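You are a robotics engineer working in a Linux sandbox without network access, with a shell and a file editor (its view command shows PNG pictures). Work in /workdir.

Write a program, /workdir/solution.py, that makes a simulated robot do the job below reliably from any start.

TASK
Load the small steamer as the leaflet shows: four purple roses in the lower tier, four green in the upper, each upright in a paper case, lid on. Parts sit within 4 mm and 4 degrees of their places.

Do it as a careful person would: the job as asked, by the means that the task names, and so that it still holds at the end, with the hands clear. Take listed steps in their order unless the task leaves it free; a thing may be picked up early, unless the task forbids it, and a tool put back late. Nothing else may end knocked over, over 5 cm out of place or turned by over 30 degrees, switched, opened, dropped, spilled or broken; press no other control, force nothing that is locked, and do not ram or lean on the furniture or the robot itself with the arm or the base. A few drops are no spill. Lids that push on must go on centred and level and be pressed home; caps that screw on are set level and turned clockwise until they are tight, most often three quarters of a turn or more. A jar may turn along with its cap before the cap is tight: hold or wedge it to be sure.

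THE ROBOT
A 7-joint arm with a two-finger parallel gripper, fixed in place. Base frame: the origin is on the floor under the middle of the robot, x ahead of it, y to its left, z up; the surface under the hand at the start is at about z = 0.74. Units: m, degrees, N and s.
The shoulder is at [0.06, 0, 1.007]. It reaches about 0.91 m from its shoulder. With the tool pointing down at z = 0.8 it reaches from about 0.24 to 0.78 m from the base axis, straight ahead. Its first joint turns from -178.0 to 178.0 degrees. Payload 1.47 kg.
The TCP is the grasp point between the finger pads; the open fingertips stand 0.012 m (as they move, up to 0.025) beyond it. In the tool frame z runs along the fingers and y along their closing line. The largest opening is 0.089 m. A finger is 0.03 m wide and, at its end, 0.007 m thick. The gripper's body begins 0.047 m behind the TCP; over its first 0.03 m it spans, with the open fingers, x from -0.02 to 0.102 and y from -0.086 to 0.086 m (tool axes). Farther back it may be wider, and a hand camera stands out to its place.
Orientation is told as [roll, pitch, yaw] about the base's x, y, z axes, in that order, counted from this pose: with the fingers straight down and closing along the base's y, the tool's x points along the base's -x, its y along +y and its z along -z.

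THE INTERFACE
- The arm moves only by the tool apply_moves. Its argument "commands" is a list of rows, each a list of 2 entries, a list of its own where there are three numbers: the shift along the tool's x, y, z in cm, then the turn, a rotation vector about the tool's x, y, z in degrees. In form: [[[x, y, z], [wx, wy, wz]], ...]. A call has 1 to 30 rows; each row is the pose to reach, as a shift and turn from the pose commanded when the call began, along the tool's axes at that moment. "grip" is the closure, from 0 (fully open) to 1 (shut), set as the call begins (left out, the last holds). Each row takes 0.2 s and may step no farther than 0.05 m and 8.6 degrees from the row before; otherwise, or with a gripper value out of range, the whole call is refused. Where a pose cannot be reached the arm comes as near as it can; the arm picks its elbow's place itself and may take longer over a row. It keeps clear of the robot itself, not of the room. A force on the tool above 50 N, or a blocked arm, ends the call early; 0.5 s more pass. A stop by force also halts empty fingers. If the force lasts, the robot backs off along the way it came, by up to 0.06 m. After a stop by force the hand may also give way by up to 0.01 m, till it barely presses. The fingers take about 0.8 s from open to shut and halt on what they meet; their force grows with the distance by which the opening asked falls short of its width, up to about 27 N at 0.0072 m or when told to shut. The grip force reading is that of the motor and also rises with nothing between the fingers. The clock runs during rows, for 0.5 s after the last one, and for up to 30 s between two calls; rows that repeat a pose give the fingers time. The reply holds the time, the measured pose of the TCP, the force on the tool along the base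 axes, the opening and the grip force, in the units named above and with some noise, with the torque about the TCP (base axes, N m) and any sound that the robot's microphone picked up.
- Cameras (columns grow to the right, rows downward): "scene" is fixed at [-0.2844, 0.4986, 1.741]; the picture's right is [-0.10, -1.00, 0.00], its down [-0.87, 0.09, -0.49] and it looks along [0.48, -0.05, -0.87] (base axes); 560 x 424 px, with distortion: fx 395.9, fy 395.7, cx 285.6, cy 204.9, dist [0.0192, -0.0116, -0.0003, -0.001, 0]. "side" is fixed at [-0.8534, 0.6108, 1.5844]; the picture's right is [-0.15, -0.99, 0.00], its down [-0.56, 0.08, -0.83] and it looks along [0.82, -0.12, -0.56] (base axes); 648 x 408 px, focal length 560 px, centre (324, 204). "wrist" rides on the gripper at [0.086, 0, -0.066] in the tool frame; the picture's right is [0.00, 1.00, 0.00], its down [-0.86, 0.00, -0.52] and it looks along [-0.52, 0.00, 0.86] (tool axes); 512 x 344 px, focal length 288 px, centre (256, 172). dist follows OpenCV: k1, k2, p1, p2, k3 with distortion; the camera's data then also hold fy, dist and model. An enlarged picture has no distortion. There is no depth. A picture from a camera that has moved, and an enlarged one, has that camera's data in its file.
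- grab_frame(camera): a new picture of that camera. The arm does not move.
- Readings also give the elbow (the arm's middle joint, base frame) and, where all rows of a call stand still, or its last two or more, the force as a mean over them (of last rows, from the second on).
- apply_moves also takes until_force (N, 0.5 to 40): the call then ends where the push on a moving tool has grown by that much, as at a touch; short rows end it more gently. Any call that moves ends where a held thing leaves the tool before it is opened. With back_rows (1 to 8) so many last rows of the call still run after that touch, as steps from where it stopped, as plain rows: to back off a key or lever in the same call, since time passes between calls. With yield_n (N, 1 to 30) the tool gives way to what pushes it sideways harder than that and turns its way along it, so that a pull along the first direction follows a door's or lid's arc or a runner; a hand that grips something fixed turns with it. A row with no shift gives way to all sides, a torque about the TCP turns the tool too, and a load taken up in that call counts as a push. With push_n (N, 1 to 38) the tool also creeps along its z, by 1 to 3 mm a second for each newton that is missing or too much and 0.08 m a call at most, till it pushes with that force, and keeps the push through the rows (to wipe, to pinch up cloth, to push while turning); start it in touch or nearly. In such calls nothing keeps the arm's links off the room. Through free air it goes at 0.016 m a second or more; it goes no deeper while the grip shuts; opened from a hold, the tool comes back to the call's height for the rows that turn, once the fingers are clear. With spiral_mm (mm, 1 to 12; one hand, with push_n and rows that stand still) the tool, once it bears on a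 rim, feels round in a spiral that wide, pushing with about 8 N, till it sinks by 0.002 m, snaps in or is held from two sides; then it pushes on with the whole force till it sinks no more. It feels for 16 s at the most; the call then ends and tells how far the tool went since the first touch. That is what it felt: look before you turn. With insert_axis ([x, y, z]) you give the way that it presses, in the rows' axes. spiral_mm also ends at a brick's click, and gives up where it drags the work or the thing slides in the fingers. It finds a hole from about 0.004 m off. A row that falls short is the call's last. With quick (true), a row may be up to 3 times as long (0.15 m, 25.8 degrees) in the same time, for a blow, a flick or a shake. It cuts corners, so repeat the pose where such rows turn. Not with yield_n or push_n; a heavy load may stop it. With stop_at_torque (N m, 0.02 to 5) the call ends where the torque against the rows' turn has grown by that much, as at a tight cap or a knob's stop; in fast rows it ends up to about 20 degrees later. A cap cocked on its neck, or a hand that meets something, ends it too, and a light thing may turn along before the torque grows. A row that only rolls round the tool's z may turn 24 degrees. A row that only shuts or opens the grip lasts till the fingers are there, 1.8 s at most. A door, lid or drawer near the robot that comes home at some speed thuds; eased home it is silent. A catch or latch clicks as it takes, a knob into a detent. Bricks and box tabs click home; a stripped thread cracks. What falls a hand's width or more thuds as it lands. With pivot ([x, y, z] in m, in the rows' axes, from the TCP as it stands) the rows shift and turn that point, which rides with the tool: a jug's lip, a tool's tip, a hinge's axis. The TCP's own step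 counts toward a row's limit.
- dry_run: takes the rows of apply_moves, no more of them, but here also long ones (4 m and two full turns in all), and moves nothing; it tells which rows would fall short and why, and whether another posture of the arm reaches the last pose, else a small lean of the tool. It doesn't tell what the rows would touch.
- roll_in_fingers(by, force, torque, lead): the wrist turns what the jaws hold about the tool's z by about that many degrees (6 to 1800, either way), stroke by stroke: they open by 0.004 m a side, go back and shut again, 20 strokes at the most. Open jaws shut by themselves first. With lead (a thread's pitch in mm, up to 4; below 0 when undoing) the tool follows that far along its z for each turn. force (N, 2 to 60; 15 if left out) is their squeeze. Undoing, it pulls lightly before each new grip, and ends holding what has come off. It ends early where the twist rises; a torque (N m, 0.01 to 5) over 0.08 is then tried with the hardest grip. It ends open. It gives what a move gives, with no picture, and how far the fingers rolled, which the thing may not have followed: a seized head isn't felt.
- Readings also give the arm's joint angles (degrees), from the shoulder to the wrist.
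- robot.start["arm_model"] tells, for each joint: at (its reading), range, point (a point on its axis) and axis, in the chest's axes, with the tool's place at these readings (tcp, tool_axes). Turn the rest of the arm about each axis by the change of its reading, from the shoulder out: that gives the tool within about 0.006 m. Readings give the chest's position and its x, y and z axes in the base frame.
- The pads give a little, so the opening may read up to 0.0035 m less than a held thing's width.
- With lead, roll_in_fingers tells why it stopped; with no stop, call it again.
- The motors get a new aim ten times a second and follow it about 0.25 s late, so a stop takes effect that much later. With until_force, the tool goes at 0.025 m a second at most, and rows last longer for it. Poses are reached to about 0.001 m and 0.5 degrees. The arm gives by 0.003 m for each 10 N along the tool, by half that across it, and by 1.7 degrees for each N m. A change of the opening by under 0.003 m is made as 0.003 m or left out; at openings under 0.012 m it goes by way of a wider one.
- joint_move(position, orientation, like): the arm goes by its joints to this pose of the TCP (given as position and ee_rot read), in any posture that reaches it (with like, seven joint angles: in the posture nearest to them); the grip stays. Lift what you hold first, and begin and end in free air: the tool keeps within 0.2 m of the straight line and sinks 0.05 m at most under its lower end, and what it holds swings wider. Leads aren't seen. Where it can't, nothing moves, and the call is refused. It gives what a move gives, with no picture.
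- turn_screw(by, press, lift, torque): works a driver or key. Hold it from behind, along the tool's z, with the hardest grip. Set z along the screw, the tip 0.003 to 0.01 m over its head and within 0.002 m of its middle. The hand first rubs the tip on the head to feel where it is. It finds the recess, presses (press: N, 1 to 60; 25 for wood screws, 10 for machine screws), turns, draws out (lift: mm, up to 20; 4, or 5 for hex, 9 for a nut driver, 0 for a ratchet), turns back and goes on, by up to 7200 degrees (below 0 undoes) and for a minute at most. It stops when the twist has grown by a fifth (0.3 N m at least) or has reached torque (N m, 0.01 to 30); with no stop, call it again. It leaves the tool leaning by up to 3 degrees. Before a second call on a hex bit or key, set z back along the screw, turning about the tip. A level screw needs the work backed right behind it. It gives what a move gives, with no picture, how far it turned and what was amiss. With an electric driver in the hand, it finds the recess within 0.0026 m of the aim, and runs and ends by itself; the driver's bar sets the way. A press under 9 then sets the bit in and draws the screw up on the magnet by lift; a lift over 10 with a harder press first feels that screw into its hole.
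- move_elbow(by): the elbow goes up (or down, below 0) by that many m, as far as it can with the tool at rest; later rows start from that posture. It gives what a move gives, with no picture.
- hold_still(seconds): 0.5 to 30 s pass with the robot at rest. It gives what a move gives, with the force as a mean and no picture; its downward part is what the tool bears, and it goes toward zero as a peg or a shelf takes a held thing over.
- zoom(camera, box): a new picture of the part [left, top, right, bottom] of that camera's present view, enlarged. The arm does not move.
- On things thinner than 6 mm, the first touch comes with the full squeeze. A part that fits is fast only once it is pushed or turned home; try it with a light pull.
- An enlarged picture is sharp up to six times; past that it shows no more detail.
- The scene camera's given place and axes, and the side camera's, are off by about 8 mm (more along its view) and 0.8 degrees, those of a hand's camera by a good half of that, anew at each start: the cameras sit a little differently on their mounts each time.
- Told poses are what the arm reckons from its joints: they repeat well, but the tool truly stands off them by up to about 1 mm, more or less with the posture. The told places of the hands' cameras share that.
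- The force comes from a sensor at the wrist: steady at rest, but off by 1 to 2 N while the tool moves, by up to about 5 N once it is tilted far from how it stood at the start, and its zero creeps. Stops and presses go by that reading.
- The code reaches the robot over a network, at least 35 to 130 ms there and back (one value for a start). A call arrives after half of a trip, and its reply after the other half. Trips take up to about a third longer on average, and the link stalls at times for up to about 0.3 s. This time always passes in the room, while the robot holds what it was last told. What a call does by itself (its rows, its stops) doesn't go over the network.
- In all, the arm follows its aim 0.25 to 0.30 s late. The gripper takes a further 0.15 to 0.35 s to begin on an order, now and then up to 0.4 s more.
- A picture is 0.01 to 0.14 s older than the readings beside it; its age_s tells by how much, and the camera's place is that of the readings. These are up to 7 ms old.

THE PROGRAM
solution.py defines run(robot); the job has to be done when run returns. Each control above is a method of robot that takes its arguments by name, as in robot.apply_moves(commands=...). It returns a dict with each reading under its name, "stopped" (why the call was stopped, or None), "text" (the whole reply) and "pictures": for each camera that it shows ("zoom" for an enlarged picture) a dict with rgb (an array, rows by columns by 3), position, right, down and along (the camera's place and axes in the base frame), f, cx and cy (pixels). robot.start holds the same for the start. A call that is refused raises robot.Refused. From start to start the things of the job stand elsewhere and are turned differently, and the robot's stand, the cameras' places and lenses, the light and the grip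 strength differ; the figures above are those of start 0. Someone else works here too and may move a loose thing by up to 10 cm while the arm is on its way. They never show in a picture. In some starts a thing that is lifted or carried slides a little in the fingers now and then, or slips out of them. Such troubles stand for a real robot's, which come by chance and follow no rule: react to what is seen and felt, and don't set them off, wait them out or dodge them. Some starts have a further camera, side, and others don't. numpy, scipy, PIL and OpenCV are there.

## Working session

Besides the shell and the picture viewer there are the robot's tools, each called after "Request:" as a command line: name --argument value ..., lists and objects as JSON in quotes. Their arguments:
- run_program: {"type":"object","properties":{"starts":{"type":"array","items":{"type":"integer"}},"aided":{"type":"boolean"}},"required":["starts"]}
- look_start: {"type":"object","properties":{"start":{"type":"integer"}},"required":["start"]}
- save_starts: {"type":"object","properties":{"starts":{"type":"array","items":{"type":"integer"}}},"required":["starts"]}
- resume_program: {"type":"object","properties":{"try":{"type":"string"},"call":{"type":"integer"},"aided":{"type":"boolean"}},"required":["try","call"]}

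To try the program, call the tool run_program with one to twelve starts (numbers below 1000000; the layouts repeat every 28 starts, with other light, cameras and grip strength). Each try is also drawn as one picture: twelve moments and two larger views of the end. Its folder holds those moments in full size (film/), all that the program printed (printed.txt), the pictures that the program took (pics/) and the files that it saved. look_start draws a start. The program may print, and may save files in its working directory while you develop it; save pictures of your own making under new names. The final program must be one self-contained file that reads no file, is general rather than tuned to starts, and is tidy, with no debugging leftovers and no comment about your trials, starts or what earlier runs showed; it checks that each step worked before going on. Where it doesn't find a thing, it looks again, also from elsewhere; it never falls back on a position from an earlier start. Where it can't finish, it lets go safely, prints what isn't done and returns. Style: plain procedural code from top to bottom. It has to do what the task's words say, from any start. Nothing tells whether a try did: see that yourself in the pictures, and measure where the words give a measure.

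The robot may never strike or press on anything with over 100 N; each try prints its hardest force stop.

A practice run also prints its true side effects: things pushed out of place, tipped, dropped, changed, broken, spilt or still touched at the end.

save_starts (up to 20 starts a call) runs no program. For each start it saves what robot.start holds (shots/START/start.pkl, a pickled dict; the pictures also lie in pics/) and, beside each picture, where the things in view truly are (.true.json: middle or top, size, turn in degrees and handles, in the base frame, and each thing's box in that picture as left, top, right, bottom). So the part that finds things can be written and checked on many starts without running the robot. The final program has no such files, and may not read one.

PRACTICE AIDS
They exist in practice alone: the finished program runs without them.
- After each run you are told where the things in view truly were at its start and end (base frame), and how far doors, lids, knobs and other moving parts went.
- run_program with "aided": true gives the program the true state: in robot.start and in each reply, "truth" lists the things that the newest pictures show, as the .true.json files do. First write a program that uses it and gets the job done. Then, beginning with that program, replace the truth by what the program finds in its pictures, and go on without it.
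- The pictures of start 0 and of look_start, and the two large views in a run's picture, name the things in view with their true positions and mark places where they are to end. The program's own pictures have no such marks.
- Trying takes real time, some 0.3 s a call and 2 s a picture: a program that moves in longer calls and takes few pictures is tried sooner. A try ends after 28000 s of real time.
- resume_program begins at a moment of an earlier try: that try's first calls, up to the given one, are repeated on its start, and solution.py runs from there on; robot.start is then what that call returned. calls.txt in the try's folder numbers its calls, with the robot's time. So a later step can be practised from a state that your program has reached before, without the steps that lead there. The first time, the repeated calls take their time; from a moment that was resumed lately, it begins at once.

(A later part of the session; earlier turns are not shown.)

```bash
cd /workdir; ls; ls src runs | head -100; cat src/a_head.py
```

```text
crops.py
dev.py
exp.py
geo.py
geo2.py
geo3.py
lay.py
leaf.py
lib0.py
m3.pk
mont.py
pics
runs
shots
sm.py
solution.py
src
start0
t1.py
t2.py
tile.py
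tri.py
v
runs:
003_start3
004_start3
005_start3
006_start3
007_start3
008_start3
009_start0
009_start1
009_start2
009_start4
009_start5
009_start8
010_start13
010_start20
010_start27
011_start3
012_start13
012_start23
013_start23
013_start3
014_start13
014_start23
014_start41
015_start13
015_start23
015_start41
016_start13
016_start23
016_start3
017_start13
017_start23
017_start3
018_start23
019_start13
019_start23
019_start3
020_start23
020_start3
020_start41

src:
a_head.py
b_see.py
c_sq.py
"""Load the small steamer: tier, cases, purple roses, tier, cases, green roses, lid.

Everything is found with the wrist camera. Poses are 4 x 4 matrices in the base frame; the pose of a
thing has its origin under its middle and, for the steamer's parts, its x along the handles' line.
"""
from itertools import product
from types import SimpleNamespace

import cv2
import numpy as np
from scipy.ndimage import map_coordinates, maximum_filter
from scipy.optimize import least_squares
from scipy.spatial.transform import Rotation

TABLE = 0.74
SHOULDER = np.array([0.06, 0.0, 1.007])
UP = np.array([0.0, 0.0, 1.0])

# Sizes of the things, m.
HEIGHT = {"pan": 0.060, "tier": 0.072, "lid": 0.071, "case": 0.017, "purple": 0.036, "green": 0.036}
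WIDTH = {"case": 0.054, "purple": 0.042, "green": 0.042}
WALL_IN, WALL_OUT = 0.0825, 0.0857
NESTING = 0.011
FLOOR = 0.013
HOLES = np.array([[0.024 * i, 0.024 * j, FLOOR] for i, j in product(range(-3, 4), repeat=2)])
SLOT = 0.0398
RIM_RADIUS, RIM_HEIGHT = 0.0257, 0.0145

state = SimpleNamespace()


# ---------------------------------------------------------------- geometry

def pose(position, yaw=0.0):
    matrix = np.eye(4)
    cos, sin = np.cos(np.radians(yaw)), np.sin(np.radians(yaw))
    matrix[:2, :2] = [[cos, -sin], [sin, cos]]
    matrix[:3, 3] = position
    return matrix


def turn(degrees):
    """The pose that turns by a rotation vector."""
    matrix = np.eye(4)
    matrix[:3, :3] = Rotation.from_rotvec(degrees, degrees=True).as_matrix()
    return matrix


def shifted(matrix, by):
    return pose(by) @ matrix


def between(first, second):
    """The second pose as seen from the first."""
    return np.linalg.inv(first) @ second


def carry_points(matrix, points):
    return np.asarray(points) @ matrix[:3, :3].T + matrix[:3, 3]


def yaw_of(matrix):
    return np.degrees(np.arctan2(matrix[1, 0] - matrix[0, 1], matrix[0, 0] + matrix[1, 1]))


def slant_of(matrix):
    return np.degrees(np.arccos(min(1.0, abs(matrix[2, 2]))))


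def apart(first, second):
    """The level distance between two poses."""
    return np.linalg.norm(first[:2, 3] - second[:2, 3])


def wrap(angle, period=360):
    return (angle + period / 2) % period - period / 2


def bearing(point):
    return np.degrees(np.arctan2(point[1], point[0] - SHOULDER[0]))


def radius(point):
    return np.linalg.norm(point[:2] - SHOULDER[:2])


def polar(angle, distance, z):
    angle = np.radians(angle)
    return np.array([SHOULDER[0] + distance * np.cos(angle), distance * np.sin(angle), z])


def hand_pose(position, heading, tilt=0.0):
    """The camera's side of the hand points along heading, and the fingers lean that way by tilt."""
    return pose(position, heading) @ turn([0, -tilt, 0]) @ np.diag([1.0, -1, -1, 1])


def fingertip(gap):
    """How far the fingertips stand beyond the TCP."""
    return np.sqrt(0.055 ** 2 - (gap / 2 - 0.009) ** 2) - 0.030


def finger_boxes(gap):
    """The fingers as boxes (x, y and z ranges) in the tool frame."""
    tip = fingertip(gap)
    parts = [(0.015, 0.007, 0, 0.012), (0.015, 0.013, 0.012, 0.042),
             (0.016, 0.018, 0.042, 0.07), (0.007, 0.032, 0.054, 0.08)]
    return [((-half, half), (side * gap / 2, side * (gap / 2 + thick)), (tip - start, tip - end))
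            for half, thick, start, end in parts for side in (1, -1)]
```

```bash
cd /workdir; cat src/b_see.py; cat src/c_sq.py
```

```text
# ---------------------------------------------------------------- pictures

def make_view(picture, tool, gap):
    camera = pose(picture["position"])
    camera[:3, :3] = np.transpose([picture["right"], picture["down"], picture["along"]])
    colour = np.log(np.asarray(picture["rgb"], np.float32) + 8)
    view = {"camera": camera, "f": picture["f"], "centre": np.array([picture["cx"], picture["cy"]]) - 0.5,
            "colour": colour, "grey": colour.mean(2), "tool": tool}
    free = np.ones(colour.shape[:2], np.uint8)
    for box in finger_boxes(gap):
        corners = project(view, carry_points(tool, list(product(*box))))
        cv2.fillConvexPoly(free, cv2.convexHull(corners.astype(np.int32)), 0)
    view["free"] = cv2.erode(free, np.ones((9, 9), np.uint8)).astype(np.float32)
    return view


def eye(view):
    return (view["camera"] @ state.mount)[:3, 3]


def project(view, points):
    local = carry_points(np.linalg.inv(view["camera"] @ state.mount), points)
    return view["centre"] + view["f"] * local[..., :2] / np.maximum(local[..., 2:], 1e-3)


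def aim_point(view, z):
    """Where the camera's axis meets the level z."""
    camera = view["camera"] @ state.mount
    return camera[:3, 3] + camera[:3, 2] * (z - camera[2, 3]) / camera[2, 2]


def sample(image, pixels):
    return map_coordinates(image, [pixels[..., 1], pixels[..., 0]], order=1)


def flatten(view, image, plane, half, step):
    """The image as it would look on the xy plane of a pose, with that pose's origin in the middle."""
    count = round(half / step)
    local = between(view["camera"] @ state.mount, plane @ pose([-count * step, -count * step, 0]))
    lens = np.array([[view["f"], 0, view["centre"][0]], [0, view["f"], view["centre"][1]], [0, 0, 1]])
    mapping = lens @ (local[:3, [0, 1, 3]] * [step, step, 1])
    border = cv2.BORDER_CONSTANT if image is view["free"] else cv2.BORDER_REPLICATE
    return cv2.warpPerspective(image, mapping, (2 * count + 1,) * 2,
                               flags=cv2.INTER_LINEAR | cv2.WARP_INVERSE_MAP, borderMode=border)


def peaks(score, step, spacing, least, most):
    """The best local maxima of a flattened score map, as (score, [x, y, 0]) about its middle."""
    size = round(spacing / step) | 1
    rows, columns = np.nonzero((score >= cv2.dilate(score, np.ones((size, size), np.uint8))) & (score > least))
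    middle = len(score) // 2
    return [(score[rows[k], columns[k]], np.array([columns[k] - middle, rows[k] - middle, 0]) * step)
            for k in np.argsort(-score[rows, columns])[:most]]


def summit(score):
    """The place (column, row) of a map's highest inner point, to a fraction of a pixel, about its middle."""
    row, column = np.array(np.unravel_index(score[1:-1, 1:-1].argmax(), np.array(score.shape) - 2)) + 1
    place = []
    for index, (before, at, after) in ((column, score[row, column - 1:column + 2]),
                                       (row, score[row - 1:row + 2, column])):
        bend = max(2 * at - before - after, 1e-9)
        place.append(index + np.clip((after - before) / 2 / bend, -1, 1) - len(score) // 2)
    return np.array(place), score[row, column]


def strongest(found, spacing):
    """Of detections that lie closer together than spacing, keep the best."""
    kept = []
    for thing in sorted(found, key=lambda thing: -thing["score"]):
        if all(apart(thing["pose"], other["pose"]) > spacing for other in kept):
            kept.append(thing)
    return kept


# ---------------------------------------------------------------- cases and roses

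def disc(view, plane, grid, height, size):
    """How far inside a disc, which stands at a height over the plane, the plane's points appear."""
    camera = between(plane, pose(eye(view)))[:3, 3]
    scale = camera[2] / (camera[2] - height)
    middle = camera[:2] * (1 - scale)
    return size * scale - np.hypot(grid - middle[0], grid[:, None] - middle[1])


def match_round(view, kind, guess, search):
    """Match a drawing of an upright case or rose near a guessed pose."""
    level = RIM_HEIGHT
    plane = guess @ pose([0, 0, level])
    step = max(0.0005, np.linalg.norm(eye(view) - plane[:3, 3]) / view["f"] * 0.7)
    grid = np.arange(-round(0.04 / step), round(0.04 / step) + 1) * step
    if kind == "case":
        image = view["grey"]
        discs = [disc(view, plane, grid, z - level, r)
                 for z, r in zip(np.linspace(CP[0], level, 5), np.linspace(CP[1], RIM_RADIUS, 5))]
        outline = np.max(discs, 0)
        drawing = -1.0 * (outline > 0) + CP[2] * ((discs[0] > 0) & (discs[-1] > 0))
        drawing[abs(discs[-1]) < CP[3]] = CP[4]
    else:
        image = hue_map(view, kind)
        outline = np.max([disc(view, plane, grid, z - level, r) for z, r in RP], 0)
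        drawing = np.clip(outline / step + 0.5, 0, 1)
    drawing = cv2.GaussianBlur(drawing.astype(np.float32), (0, 0), 1.0)
    half = grid[-1] + round(search / step) * step
    seen = flatten(view, view["free"], plane, grid[-1], step) > 0.99
    mask = (outline > -0.005) & seen
    if mask.sum() < 0.6 * (outline > -0.005).sum():
        return {"kind": kind, "pose": guess, "score": 0.0}
    scores = cv2.matchTemplate(flatten(view, image, plane, half, step), drawing, cv2.TM_CCOEFF_NORMED,
                               mask=mask.astype(np.float32))
    offset, score = summit(np.nan_to_num(scores, posinf=0, neginf=0))
    return {"kind": kind, "pose": guess @ pose([*(offset * step), 0]), "score": score}


CP = [0.001, 0.022, 1.2, 0.0008, 0.6]
RP = [(0.0, 0.018), (0.005, 0.018), (0.01, 0.018), (0.015, 0.017), (0.02, 0.015), (0.025, 0.012), (0.03, 0.009), (0.035, 0.005)]


def hue_map(view, kind):
    """From 0 to 1, how well each pixel has the colour of that kind of rose."""
    if kind not in view:
        red, green, blue = np.moveaxis(cv2.GaussianBlur(view["colour"], (0, 0), 0.7) - state.white, 2, 0)
        if kind == "purple":
            strength = np.minimum(blue - green - 0.15, 2 * (red - green)) / 0.2
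        else:
            strength = np.minimum(green - blue - 0.35, 4 * (green - red)) / 0.4
        view[kind] = np.clip(strength, 0, 1) * view["free"]
    return view[kind]


def ring_map(view, plane, half, step):
    """How well the edges round each point of the plane form a circle as large as a case."""
    grey = cv2.GaussianBlur(flatten(view, view["grey"], plane, half, step), (0, 0), 0.7)
    slope = cv2.Sobel(grey, -1, 1, 0) / 8 + 1j * cv2.Sobel(grey, -1, 0, 1) / 8
    doubled = slope ** 2 / (abs(slope) ** 2 + 0.02 ** 2) * flatten(view, view["free"], plane, half, step)
    grid = np.arange(-round(0.03 / step), round(0.03 / step) + 1) * step
    spot = grid + 1j * grid[:, None]
    ring = abs(abs(spot) - 0.024) < 0.0045
    kernel = ring * np.exp(2j * np.angle(spot)) / ring.sum()
    return sum(cv2.filter2D(part(doubled).astype(np.float32), -1, part(kernel)) for part in (np.real, np.imag))


def find_round(view, kind, z=TABLE):
    """All cases, or roses of one colour, that stand on the level z."""
    step, half = 0.002, 0.4
    plane = pose(aim_point(view, z + RIM_HEIGHT))
    if kind == "case":
        score = ring_map(view, plane, half, step)
    else:
        score = cv2.GaussianBlur(flatten(view, hue_map(view, kind), plane, half, step), (0, 0), 0.012 / step)
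        score *= flatten(view, view["free"], plane, half, step)
    found = []
    for first, spot in peaks(score, step, 0.05, 0.12, 14):
        thing = match_round(view, kind, plane @ pose(spot - UP * RIM_HEIGHT), 0.01)
        found.append(dict(match_round(view, kind, thing["pose"], 0.004), first=first))
    return strongest([thing for thing in found if thing["score"] > 0.2], 0.03)


# ---------------------------------------------------------------- pan, tiers and lid

def square_edges(half, z, length):
    """The four sides of a square, each in two halves, as pairs of end points."""
    return [carry_points(pose([0, 0, z], yaw), [[half, 0, 0], [half, way * length, 0]])
            for yaw in (0, 90, 180, 270) for way in (1, -1)]


def handle_edges(top):
    bar = [[[x, -0.024, top], [x, 0.024, top]] for x in (0.1025, 0.114)]
    bar += [[[0.104, y, top], [0.112, y, top]] for y in (-0.0275, 0.0275)]
    return [carry_points(pose([0, 0, 0], yaw), edge) for yaw in (0, 180) for edge in bar]


def edges_of(kind):
    if kind == "lid":
        ribs = [carry_points(pose([0, 0, 0], yaw), [[0.022, 0.022, 0.043], [0.068, 0.068, 0.020]])
                for yaw in (0, 90, 180, 270)]
        return np.array(square_edges(0.087, 0.0135, 0.08) + square_edges(0.0725, 0.0175, 0.068))
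    top = HEIGHT[kind] - 0.001
    return np.array(square_edges(WALL_IN, top, 0.075) + square_edges(WALL_OUT, top, 0.075))


def edge_strength(view, poses, edges, blur):
    """For each pose and edge, the mean step in brightness across that edge in the picture."""
    if blur not in view:
        view[blur] = cv2.GaussianBlur(view["grey"], (0, 0), blur)
    ends = project(view, np.array([carry_points(matrix, edges) for matrix in poses]))
    along = ends[:, :, 1:] - ends[:, :, :1]
    points = ends[:, :, :1] + along * np.linspace(0, 1, 16)[:, None]
    across = along[..., ::-1] * [1, -1] / np.linalg.norm(along, axis=-1, keepdims=True) * max(0.6, blur)
    steps = sample(view[blur], points + across) - sample(view[blur], points - across)
    return abs((np.clip(steps, -0.4, 0.4) * (sample(view["free"], points) > 0.99)).mean(-1))


def fit_edges(views, kind, guess, search, depth=0.0):
    """Shift and turn a pose until the thing's edges lie on those in the pictures."""
    edges = edges_of(kind)
    sight = between(guess, pose(eye(views[0])))[:3, 3]
    ways = [(np.array([1, 0, 0]), 0, search), (np.array([0, 1, 0]), 0, search), (np.zeros(3), 600, search)]
    if depth:
        ways.append((sight / sight[2], 0, depth))
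    for share, blur in ((1, 1.2), (0.7, 0.8), (0.5, 0.5), (0.15, 0.5)):
        for shift, yaw, span in ways:
            poses = [guess @ pose(shift * by, yaw * by) for by in np.linspace(-span, span, 41) * share]
            scores = np.mean([np.sqrt(edge_strength(view, poses, edges, blur)).mean(1) for view in views], 0)
            guess = poses[scores.argmax()]
    return {"kind": kind, "pose": guess, "score": scores.max()}


def square_spots(view, z, half):
    """Poses at which four straight edges form a square on the level z."""
    step, found = 0.002, []
    reach = round(half / step)
    for yaw in range(0, 90, 4):
        plane = pose(aim_point(view, z), yaw)
        grey = cv2.GaussianBlur(flatten(view, view["grey"], plane, 0.4, step), (0, 0), 0.7)
        free = flatten(view, view["free"], plane, 0.4, step)
        score = 0
        for across, box, axis in (((1, 0), (1, 2 * reach - 5), 1), ((0, 1), (2 * reach - 5, 1), 0)):
            slope = np.clip(cv2.Sobel(grey, -1, *across) / 8, -0.06, 0.06) / 0.06 * free
            line = np.sqrt(maximum_filter(abs(cv2.blur(slope, box)), 3, axes=axis))
            score = score + np.roll(line, reach, axis) + np.roll(line, -reach, axis)
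        found += [{"pose": plane @ pose(spot), "score": value} for value, spot in peaks(score / 4, step, 0.05, 0.55, 5)]
    return [spot["pose"] for spot in strongest(found, 0.02)[:6]]


def brightness(view, matrix, xs, ys, z):
    """The median brightness of a patch of a thing, or nan where it is out of sight."""
    pixels = project(view, carry_points(matrix, list(product(np.linspace(*xs, 5), np.linspace(*ys, 9), [z]))))
    seen = sample(view["free"], pixels) > 0.99
    return np.median(sample(view["grey"], pixels[seen])) if seen.mean() > 0.5 else np.nan


def handle_contrast(view, kind, matrix):
    """How much darker than the table the lighter of the visible handles is."""
    bars = [brightness(view, matrix @ pose([0, 0, 0], yaw), (0.104, 0.112), (-0.023, 0.023), HEIGHT[kind] - 0.016)
            for yaw in (0, 180)]
    bars = [bar for bar in bars if not np.isnan(bar)]
    return state.white.mean() - max(bars) if bars else 0.0


def find_holes(view, tier, search):
    """The holes of a tier's floor that show near their places: their indices and pixels."""
    step, size = 0.0005, round(search / 0.0005)
    plane = tier @ pose([0, 0, FLOOR])
    grey = cv2.GaussianBlur(flatten(view, view["grey"], plane, 0.09, step), (0, 0), 4)
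    xx, yy, xy = (cv2.Sobel(grey, -1, *order) * 4 for order in ((2, 0), (0, 2), (1, 1)))
    blobs = np.sqrt(np.maximum(xx * yy - xy ** 2, 0))
    free = cv2.erode(flatten(view, view["free"], plane, 0.09, step), np.ones((13, 13), np.uint8))
    indices, spots = [], []
    for index, hole in enumerate(HOLES):
        column, row = np.round(hole[:2] / step).astype(int) + len(grey) // 2
        offset, strength = summit(blobs[row - size:row + size + 1, column - size:column + size + 1])
        if strength > 0.04 and abs(offset).max() < size - 1 and free[row + round(offset[1]), column + round(offset[0])] > 0.99:
            indices.append(index)
            spots.append(hole + [*(offset * step), 0])
    return np.array(indices, int), project(view, carry_points(tier, np.reshape(spots, (-1, 3))))


def nudged(matrix, change):
    return matrix @ pose(change[:3]) @ turn(np.degrees(change[3:]))


def fit_holes(view, guess, level=True):
    """A tier's pose from its holes, with the number of holes that agree as its score."""
    free = np.array([1, 1, 0, 0, 0, 1]) if level else np.ones(6)
    for search in (0.011, 0.006, 0.003):
        indices, pixels = find_holes(view, guess, search)
        if len(indices) < 6:
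            return {"kind": "tier", "pose": guess, "score": 0}
        scale = view["f"] / np.linalg.norm(eye(view) - guess[:3, 3]) * 0.0003

        def misses(change):
            return (project(view, carry_points(nudged(guess, change * free), HOLES[indices])) - pixels).ravel() / scale

        result = least_squares(misses, np.zeros(6), loss="cauchy", f_scale=search / 0.003, x_scale=0.001)
        guess = nudged(guess, result.x * free)
    return {"kind": "tier", "pose": guess, "score": int((np.hypot(*result.fun.reshape(-1, 2).T) < 2.5).sum())}


def knob_strength(view, lid):
    corners = np.array([[0.015 * np.cos(a), 0.015 * np.sin(a), 0.067] for a in np.linspace(0, 2 * np.pi, 13)])
    edges = np.stack([corners[:-1], corners[1:]], 1)
    poses = [lid @ pose([x, y, 0]) for x, y in product(np.linspace(-0.003, 0.003, 5), repeat=2)]
    return np.sqrt(edge_strength(view, poses, edges, 0.8)).mean(1).max()
```

```bash
cd /workdir; cat lib0.py; cat dev.py; cat t1.py t2.py
```

```text
import time, pickle
import numpy as np, cv2
from scipy.spatial.transform import Rotation as Rot
R0=np.diag([-1.,1,-1]); SH=np.array([0.06,0,1.007])
VERB=False
class S: pass
s=S()
def rot_of(rpy): return Rot.from_euler('xyz',rpy,degrees=True).as_matrix()@R0
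def frame(head,tilt=0.):
    """tool x heads along `head` (deg); the fingers lean by tilt toward it"""
    return Rot.from_euler('z',head,degrees=True).as_matrix()@Rot.from_euler('y',-tilt,degrees=True).as_matrix()@np.diag([1.,-1,-1])
def az(p): return np.degrees(np.arctan2(p[1],p[0]-SH[0]))
def note(r):
    s.r=r
    if 'position' in r:
        s.p=np.array(r['position']); s.R=rot_of(r['ee_rot']); s.q=np.array(r['joint angles']); s.gap=r['finger_gap']
    return r
def init(robot):
    s.robot=robot; note(robot.start); s.cp=s.p.copy(); s.cR=s.R.copy(); s.n=0
def send(poses,**kw):
    rows=[[list(map(float,100*s.cR.T@(p-s.cp))),list(map(float,Rot.from_matrix(s.cR.T@R).as_rotvec(degrees=True)))] for p,R in poses]
    t=time.time()
    r=note(s.robot.apply_moves(commands=rows,**kw))
    s.cp,s.cR=poses[-1]
    e=1000*(s.p-s.cp); er=Rot.from_matrix(s.R@s.cR.T).as_rotvec(degrees=True)
    if VERB: print(f"[{r['clock']:.1f}] p {s.p} err {e.round(1)} {er.round(2)} F {r['ft_force']} M {r['moment']} gap {s.gap} gf {r['grip_force']} q {s.q} {r['stopped'] or ''} {time.time()-t:.1f}s", {k:v for k,v in r.items() if k not in ('clock','position','ee_rot','ft_force','moment','finger_gap','grip_force','joint angles','elbow','chest position','chest axes','text','stopped','pictures','truth')})
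    if not r['stopped'] and (np.linalg.norm(e)>4 or np.linalg.norm(er)>2):
        print('SHORT',e.round(1),er.round(1),s.q,r['text'].split(chr(10))[-1]); r['stopped']='short'
    if r['stopped']: s.cp,s.cR=s.p.copy(),s.R.copy()
    return r
def line(p0,R0_,p,R,step=0.045,turn=8.):
    w=Rot.from_matrix(R0_.T@R).as_rotvec()
    n=int(max(1,np.ceil(np.linalg.norm(p-p0)/step),np.ceil(np.degrees(np.linalg.norm(w))/turn)))
    return [(p0+(p-p0)*k/n,R0_@Rot.from_rotvec(w*k/n).as_matrix()) for k in range(1,n+1)]
def go(p,R=None,step=0.045,hold=0,**kw):
    p=np.array(p,float); R=s.cR if R is None else R
    ps=line(s.cp,s.cR,p,R,step)+[(p,R)]*hold
    for i in range(0,len(ps),30):
        r=send(ps[i:i+30],**kw)
        if r['stopped']: break
    return r
def jm(p,R,like=None):
    rpy=Rot.from_matrix(R@R0.T).as_euler('xyz',degrees=True)
    kw={} if like is None else {'like':[float(x) for x in like]}
    r=note(s.robot.joint_move(position=[float(x) for x in p],orientation=[float(x) for x in rpy],**kw))
    s.cp,s.cR=np.array(p,float),R
    pass
    return r
def grip(g,n=1): return send([(s.cp,s.cR)]*n,grip=float(g))
def snap(name,cam='wrist',box=None):
    r=s.robot.grab_frame(camera=cam) if box is None else s.robot.zoom(camera=cam,box=[int(b) for b in box])
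    p=dict(r['pictures'][cam if box is None else 'zoom']); p['tp']=s.p; p['tR']=s.R; p['gap']=s.gap; p['truth']=r.get('truth')
    pickle.dump(p,open(f'{name}.pkl','wb')); cv2.imwrite(f'{name}.png',p['rgb'][:,:,::-1]); return p
def proj(c,P):
    d=np.asarray(P)-c['position']; z=d@c['along']
    return np.stack([c['cx']+c['f']*(d@c['right'])/z,c['cy']+c['f']*(d@c['down'])/z],-1)
def watch(name,P,half=0.1,cam='scene'):
    c=s.robot.start['pictures'][cam]; u,v=proj(c,P); h=c['f']*half/((np.array(P)-c['position'])@c['along'])
    H,W=c['rgb'].shape[:2]
    return snap(name,cam,[max(0,u-h*1.33),max(0,v-h),min(W,u+h*1.33),min(H,v+h)])
def things(name,r=None):
    return [t for t in (r or s.robot.start)['truth'] if name in t['name']]
def tip(gap): return np.sqrt(0.055**2-(gap/2-0.009)**2)-0.030
def gw(w,n=1): return grip(np.clip(1-w/0.089,0,1),n)
def near(name,p,r=None):
    ts=things(name,r); return min(ts,key=lambda t:np.linalg.norm(np.array(t['centre'][:2])-p[:2])) if ts else None
def tell(name,p=None):
    r=s.robot.grab_frame(camera='scene'); t=near(name,s.p if p is None else p,r); print('   truth',t['name'],t['centre'],t['yaw'],t['tilt'],t['foot_top_z'],t['size'],'tcp',s.p,'gap',s.gap,'gf',s.r['grip_force']); return t
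def over(p,R,z=0.92):
    go([s.cp[0],s.cp[1],max(z,s.cp[2])]); go([p[0],p[1],z],R)
def look(name,P,head,tilt,dist):
    R=frame(head,tilt); a=R@np.array([-0.5158,0,0.8568]); p=np.array(P)-a*dist-R@np.array([0.086,0,-0.066])
    go(p,R); return snap(name)
def touch(dz,f=2,step=0.001):
    r=go(s.cp-[0,0,dz],step=step,until_force=f); st=r['stopped']; r=note(s.robot.hold_still(seconds=0.5)); print('touch',st,r['position'],r['ee_rot'],r['ft_force'],'gap',s.gap,'tip z',round(r['position'][2]-tip(s.gap),4))
def polar(a,r,z): return np.array([0.06+r*np.cos(np.radians(a)),r*np.sin(np.radians(a)),z])
def home():
    a=az(s.p); go([s.p[0],s.p[1],max(s.p[2],1.08)]); jm(polar(a,0.48,1.08),frame(a,0),like=[a,0,0,100,0,80,0]); return a
def arm(p,R):
    z=R[:,2]; d=p-0.2468*z-SH; u=d-(d@z)*z; u/=np.linalg.norm(u); w=d-0.076*u; D=np.linalg.norm(w)
    if D>0.648: return D,90
    h=np.array([w[0],w[1],0]); h/=np.linalg.norm(h)
    lean=np.arccos(w[2]/D)+np.arccos((D*D+0.3512**2-0.2977**2)/(2*D*0.3512))+np.radians(12.75)
    fa=h*np.sin(lean)+np.array([0,0,np.cos(lean)])
    return D,np.degrees(np.arctan2(fa@u,fa@z))
def lookat(name,P,head,tilt,dist,du=0,dv=0,hold=2):
    R=frame(head,tilt); a=R@(np.array([-0.5158,0,0.8568])+du*np.array([0,1,0])+dv*np.array([-0.8568,0,-0.5158])); p=np.array(P)-a*dist-R@np.array([0.086,0,-0.066])
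    D,j6=arm(p,R)
    if D>0.635 or j6<18: print('skip',name,D,j6); return
    go(p,R,hold=hold); c=snap(name); return c
import glob,pickle,json,sys,time,numpy as np,cv2
src=''.join(open(f).read() for f in sorted(glob.glob('/workdir/src/*.py')))
exec(compile(src,'sol','exec'),globals())
np.set_printoptions(precision=2,suppress=True,linewidth=200)
def setm(m):
    state.mount=pose(m[:3])@turn(np.degrees(m[3:6]))
def V(f):
    c=pickle.load(open(f,'rb')); T=pose(c['tp']); T[:3,:3]=c['tR']
    v=make_view(c,T,c['gap']); v['truth']=c['truth']; v['rgb']=c['rgb']; v['name']=f; return v
def white(vs):
    state.white=np.median(np.concatenate([v['colour'][v['grey']>np.median(v['grey'])][::20] for v in vs]),0)
def alltruth(vs):
    d={}
    for v in vs:
        for t in v['truth'] or []: d[(t['name'],*np.round(t['centre'],2))]=t
    return list(d.values())
KN={'case':'case','purple':'purple','green':'green','tier':'tier','pan':'pan'}
def old():
    for d in sorted(glob.glob('runs/009*')):
        setm(pickle.load(open(d+'/m.pk','rb'))); vs=[V(f) for f in sorted(glob.glob(d+'/s*.pkl'))]; white(vs); yield d,vs
from dev import *
for d,vs in old():
    T=alltruth(vs)
    for kind in ('case','purple','green'):
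        ts=np.array([t['centre'][:2] for t in T if kind in t['name']]); good=[];bad=[]; t0=time.time()
        for v in vs:
            for th in find_round(v,kind):
                e=th['pose'][:2,3]-ts; k=np.linalg.norm(e,axis=1).argmin()
                if np.linalg.norm(e[k])<0.015: good.append([k,*(e[k]*1000),th['score'],th['first']])
                else: bad.append((round(float(th['score']),2),round(float(th['first']),2),*[round(float(x),2) for x in th['pose'][:2,3]]))
        g=np.array(good); print(d[-7:],kind,len(set(g[:,0])),len(ts),'n',len(g),'rms',np.sqrt((g[:,1:3]**2).mean(0)),'score',np.percentile(g[:,3],[0,10,50]),'first',g[:,4].min().round(2),'bad',sorted(bad)[::-1][:6],round(time.time()-t0,1))
from dev import *
for d,vs in old():
    T=alltruth(vs); t0=time.time(); rows=[]
    for v in vs:
        for kind,z,half in (('tier',0.811,0.084),('pan',0.799,0.084),('lid',0.7535,0.087)):
            for sp in square_spots(v,z,half):
                g=shifted(sp,[0,0,TABLE-z]); th=fit_edges([v],kind,g,0.005); P=th['pose']
                ts=[t for t in T if 'steamer' in t['name']]; t=min(ts,key=lambda t:np.linalg.norm(P[:2,3]-t['centre'][:2])); e=(P[:2,3]-t['centre'][:2])*1000
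                lab=t['name'].split()[-1] if np.linalg.norm(e)<25 else '-'
                if kind=='lid': ex=(knob_strength(v,P),)
                else:
                    hc=[handle_contrast(v,kind,P@pose([0,0,0],y)) for y in (0,90)]; ex=(max(hc),min(hc),fit_holes(v,shifted(P,[0,0,HEIGHT[kind]-0.072]) if 0 else P)['score'])
                rows.append((kind,lab,round(float(th['score']),2),np.round(ex,2),e.round(1) if lab!='-' else P[:2,3],v['name'][-8:-4]))
    print(d,time.time()-t0)
    if d[-1] in '02':
      for kind in ('tier','pan','lid'):
        for r in sorted([r for r in rows if r[0]==kind],key=lambda r:-r[2])[:12]: print('  ',*r)
```

```bash
cd /workdir; cat geo3.py | head -80; ls runs/009_start0 runs/010_start13 runs/008_start3 runs/011_start3 runs/006_start3 runs/007_start3; cat shots/3/pics/*scene.true.json | head -60 2>/dev/null || ls shots/3
```

```text
from geo import *
from scipy.ndimage import map_coordinates
from scipy.optimize import minimize
np.set_printoptions(precision=2,suppress=True,linewidth=200)
def calib3(cs,t):
    x=np.r_[np.zeros(6),t['centre'][:2],np.radians(t['yaw'])]
    for s in (0.011,0.006,0.003):
        H=[holes(c,x[:6],np.r_[x[6:8],0.753],Rz(x[8]),0.024,s) for k,c in enumerate(cs)]
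        def f(x):
            return np.concatenate([(proj(c,np.r_[x[6:8],0.753]+np.c_[h[:,:2]*0.024,np.zeros(len(h))]@Rz(x[8]).T,x[:6])-h[:,2:]).ravel()/2 for k,(c,h) in enumerate(zip(cs,H))]+[x[:3]/0.004,x[3:6]/0.01])
        r=least_squares(f,x,loss='soft_l1',x_scale=0.001); x=r.x
    return x
def samp(c,m,P):
    uv=proj(c,P,m)-0.5; return map_coordinates(c['g'],[uv[...,1],uv[...,0]],order=1,mode='nearest')
def ngrad(c,m,P,T):
    uv=proj(c,P,m)-0.5; t=proj(c,P+T*1e-4,m)-0.5-uv; n=t[...,::-1]*[1,-1]/np.linalg.norm(t,axis=-1,keepdims=True)*0.6
    f=lambda uv:map_coordinates(c['g'],[uv[...,1],uv[...,0]],order=1,mode='nearest')
    return f(uv+n)-f(uv-n)
def section(cs,m,pose,rs,zs,ts,sides=range(4),axis=0):
    out=0
    for c in cs:
        for k in sides:
            R=Rz(pose[2]+k*np.pi/2); r,z,t=np.meshgrid(rs,zs,ts,indexing='xy')
            P=np.stack([r,t,z] if axis==0 else [t,r,z],-1)@R.T+[pose[0],pose[1],0.74]
            out=out+np.sqrt(abs(ngrad(c,m,P,R[:,1-axis]).mean(-1)))
    return out
def ring(cs,m,xy,rs,zs):
    out=0
    for c in cs:
        r,z,a=np.meshgrid(rs,zs,np.arange(96)*np.pi/48,indexing='xy')
        P=np.stack([r*np.cos(a)+xy[0],r*np.sin(a)+xy[1],z+0.74],-1); T=np.stack([-np.sin(a),np.cos(a),0*a],-1)
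        out=out+np.sqrt(abs(ngrad(c,m,P,T).reshape(*r.shape[:2],8,12).mean(-1))).sum(-1)
    return out
def show(S,rs,zs,name):
    im=cv2.resize(((S-S.min())/np.ptp(S))[::-1],None,fx=5,fy=5,interpolation=cv2.INTER_NEAREST); im=cv2.cvtColor((im**1.5*255).astype(np.uint8),cv2.COLOR_GRAY2BGR)
    pk=np.argwhere((S==maximum_filter(S,5))&(S>S.min()+0.55*np.ptp(S))); pk=sorted(pk,key=lambda p:-S[tuple(p)])[:7]
    print(name,[(round(rs[j]*1000,1),round(zs[i]*1000,1),round(float((S[i,j]-S.min())/np.ptp(S)),2)) for i,j in pk].__repr__().replace('np.float64',''))
    cv2.putText(im,f'{name} r{rs[0]*1000:.0f}..{rs[-1]*1000:.0f} z{zs[0]*1000:.0f}..{zs[-1]*1000:.0f}',(2,14),0,0.45,(0,255,255),1); cv2.imwrite(f'v/sec_{name}.png',im)
A=lambda a,b:np.arange(a,b+.01,0.5)/1000
if __name__=='__main__':
    d='runs/010_start27'; cs=[L(f) for f in sorted(glob.glob(d+'/T?.pkl'))]; x=pickle.load(open(d+'/cal.pk','rb')); m=x[:7]; pose=[x[7],x[8],x[10]]
    ts=np.linspace(-0.07,0.07,40)
    show(section(cs,m,pose,A(72,95),A(55,85),ts),A(72,95),A(55,85),'tier')
    show(section(cs,m,pose,A(95,125),A(35,70),np.linspace(-0.02,0.02,20),(0,2)),A(95,125),A(35,70),'thandle')
    show(section(cs,m,pose,A(15,40),A(35,70),np.r_[np.linspace(0.106,0.112,6)],(0,2),1),A(15,40),A(35,70),'thend')
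    d='runs/007_start3'; cs=[L(f) for f in sorted(glob.glob(d+'/T?.pkl'))]
    x=calib3(cs,dict(centre=[0.715,-0.24],yaw=-89)); m=x[:6]; print(x[:3]*1000,np.degrees(x[3:6]),x[6:8]*1000); pickle.dump(m,open('m3.pk','wb'))
    cs=[L(f) for f in sorted(glob.glob(d+'/P?.pkl'))]; pose=[0.733,0.076,np.radians(-95)]
    show(section(cs,m,pose,A(72,95),A(45,75),ts),A(72,95),A(45,75),'pan')
    show(section(cs,m,pose,A(95,125),A(25,60),np.linspace(-0.02,0.02,20),(0,2)),A(95,125),A(25,60),'phandle')
    cs=[L(f) for f in sorted(glob.glob(d+'/D?.pkl'))]
    r=minimize(lambda p:-np.sort(section(cs,m,[p[0]/1000,p[1]/1000,np.radians(p[2])],A(83,89),A(8,16)[::2],ts[::3]).ravel())[-5:].sum(),[503,52,-13],method='Nelder-Mead',options=dict(initial_simplex=np.array([503,52,-13])+np.r_[[[0,0,0]],np.eye(3)*3])); print(r.x); pose=[r.x[0]/1000,r.x[1]/1000,np.radians(r.x[2])]
    show(section(cs,m,pose,A(65,95),A(0,30),ts*0.9),A(65,95),A(0,30),'lid')
    show(ring(cs,m,pose,A(5,25),A(40,80)),A(5,25),A(40,80),'knob')
    show(section(cs,m,pose,A(10,30),A(25,60),ts*0.15),A(10,30),A(25,60),'lidtop')
    cs=[L(f'runs/005_start3/{n}.pkl') for n in ('c6','c7')]+[L('runs/004_start3/w_1.0.pkl')]
    show(ring(cs,m,[0.449,0.302],A(18,32),A(-3,25)),A(18,32),A(-3,25),'case')
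runs/006_start3:
calls.txt
case0.046.pkl
case0.046.png
case0.05.pkl
case0.05.png
case0.052.pkl
case0.052.png
casew0.046.pkl
casew0.046.png
casew0.05.pkl
casew0.05.png
casew0.052.pkl
casew0.052.png
film
film.png
pics
printed.txt
rose0.039.pkl
rose0.039.png
rose0.04.pkl
rose0.04.png
rose0.041.pkl
rose0.041.png
rosew0.039.pkl
rosew0.039.png
rosew0.04.pkl
rosew0.04.png
rosew0.041.pkl
rosew0.041.png
solution.py

runs/007_start3:
D0.pkl
D0.png
D1.pkl
D1.png
D2.pkl
D2.png
D3.pkl
D3.png
D4.pkl
D4.png
P0.pkl
P0.png
P1.pkl
P1.png
P2.pkl
P2.png
P3.pkl
P3.png
P4.pkl
P4.png
S0.pkl
S0.png
S1.pkl
S1.png
T0.pkl
T0.png
T1.pkl
T1.png
T2.pkl
T2.png
T3.pkl
T3.png
T4.pkl
T4.png
cal.pk
calls.txt
film
film.png
h0.pkl
h0.png
h1.pkl
h1.png
h2.pkl
h2.png
h3.pkl
h3.png
h4.pkl
h4.png
h5.pkl
h5.png
h6.pkl
h6.png
pics
printed.txt
solution.py

runs/008_start3:
S0.pkl
S0.png
S1.pkl
S1.png
calls.txt
film
film.png
h0.pkl
h0.png
h1.pkl
h1.png
h2.pkl
h2.png
h3.pkl
h3.png
h4.pkl
h4.png
h5.pkl
h5.png
h6.pkl
h6.png
pics
printed.txt
solution.py

runs/009_start0:
P0.pkl
P0.png
P1.pkl
P1.png
T0.pkl
T0.png
T1.pkl
T1.png
T2.pkl
T2.png
cal.pk
calls.txt
film
film.png
m.pk
pics
printed.txt
sA0.pkl
sA0.png
sA24.pkl
sA24.png
sA48.pkl
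sA48.png
sA72.pkl
sA72.png
sA96.pkl
sA96.png
sB48.pkl
sB48.png
sB8.pkl
sB8.png
sB88.pkl
sB88.png
solution.py

runs/010_start13:
T0.pkl
T0.png
T1.pkl
T1.png
T2.pkl
T2.png
T3.pkl
T3.png
T4.pkl
T4.png
T5.pkl
T5.png
T8.pkl
T8.png
T9.pkl
T9.png
Tb.pkl
Tb.png
Z0.pkl
Z0.png
Z1.pkl
Z1.png
Z2.pkl
Z2.png
cal.pk
calls.txt
film
film.png
pics
printed.txt
solution.py

runs/011_start3:
calls.txt
d0.pkl
d0.png
d1.pkl
d1.png
d2.pkl
d2.png
d3.pkl
d3.png
d4.pkl
d4.png
f0.pkl
f0.png
f1.pkl
f1.png
film
film.png
pics
printed.txt
solution.py
{"time_s": 0.0, "things": [{"name": "small steamer pan", "centre": [0.733, 0.076, 0.77], "size": [0.228, 0.17, 0.06], "yaw": -95.0, "tilt": 0, "foot_top_z": [0.74, 0.8], "box": [220, 119, 312, 189]}, {"name": "small steamer tier", "centre": [0.728, 0.337, 0.776], "size": [0.228, 0.17, 0.072], "yaw": -97.0, "tilt": 0, "foot_top_z": [0.74, 0.812], "box": [141, 160, 248, 249]}, {"name": "paper case", "centre": [0.575, 0.231, 0.748], "size": [0.056, 0.053, 0.017], "yaw": -22.0, "tilt": 0, "foot_top_z": [0.74, 0.757], "box": [265, 205, 288, 226]}, {"name": "purple dough rose", "centre": [0.43, -0.108, 0.758], "size": [0.042, 0.042, 0.036], "yaw": -103.0, "tilt": 0, "foot_top_z": [0.74, 0.776], "box": [393, 159, 410, 176]}, {"name": "paper case", "centre": [0.453, 0.577, 0.748], "size": [0.056, 0.053, 0.017], "yaw": 17.0, "tilt": 0, "foot_top_z": [0.74, 0.757], "box": [192, 335, 223, 365]}, {"name": "purple dough rose", "centre": [0.565, -0.115, 0.758], "size": [0.042, 0.042, 0.036], "yaw": -10.0, "tilt": 0, "foot_top_z": [0.74, 0.776], "box": [352, 139, 365, 156]}, {"name": "paper case", "centre": [0.62, 0.647, 0.748], "size": [0.056, 0.053, 0.017], "yaw": 85.0, "tilt": 0, "foot_top_z": [0.74, 0.757], "box": [100, 312, 132, 342]}, {"name": "purple dough rose",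 "centre": [0.49, -0.453, 0.758], "size": [0.042, 0.042, 0.036], "yaw": -96.0, "tilt": 0, "foot_top_z": [0.74, 0.776], "box": [430, 98, 444, 113]}, {"name": "paper case", "centre": [0.579, 0.366, 0.748], "size": [0.056, 0.053, 0.017], "yaw": 111.0, "tilt": 0, "foot_top_z": [0.74, 0.757], "box": [224, 237, 249, 260]}, {"name": "purple dough rose", "centre": [0.443, -0.233, 0.758], "size": [0.042, 0.042, 0.036], "yaw": 64.0, "tilt": 0, "foot_top_z": [0.74, 0.776], "box": [412, 135, 426, 152]}, {"name": "small steamer tier", "centre": [0.715, -0.24, 0.776], "size": [0.228, 0.17, 0.072], "yaw": -89.0, "tilt": 0, "foot_top_z": [0.74, 0.812], "box": [300, 74, 379, 135]}, {"name": "paper case", "centre": [0.485, 0.209, 0.748], "size": [0.056, 0.053, 0.017], "yaw": 85.0, "tilt": 0, "foot_top_z": [0.74, 0.757], "box": [302, 217, 326, 238]}, {"name": "green dough rose", "centre": [0.546, -0.231, 0.758], "size": [0.042, 0.042, 0.036], "yaw": -73.0, "tilt": 0, "foot_top_z": [0.74, 0.776], "box": [378, 123, 392, 139]}, {"name": "paper case", "centre": [0.449, 0.302, 0.748], "size": [0.056, 0.053, 0.017], "yaw": 57.0, "tilt": 0, "foot_top_z": [0.74, 0.757], "box": [289, 248, 315, 271]}, {"name": "green dough rose", "centre": [0.515, -0.314, 0.758], "size": [0.042, 0.042, 0.036], "yaw": 47.0, "tilt": 0, "foot_top_z": [0.74, 0.776], "box": [402, 114, 416, 130]}, {"name": "paper case", "centre": [0.453, 0.395, 0.748], "size": [0.056, 0.053, 0.017], "yaw": -70.0, "tilt": 0, "foot_top_z": [0.74, 0.757], "box": [259, 273, 286, 299]}]}
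```

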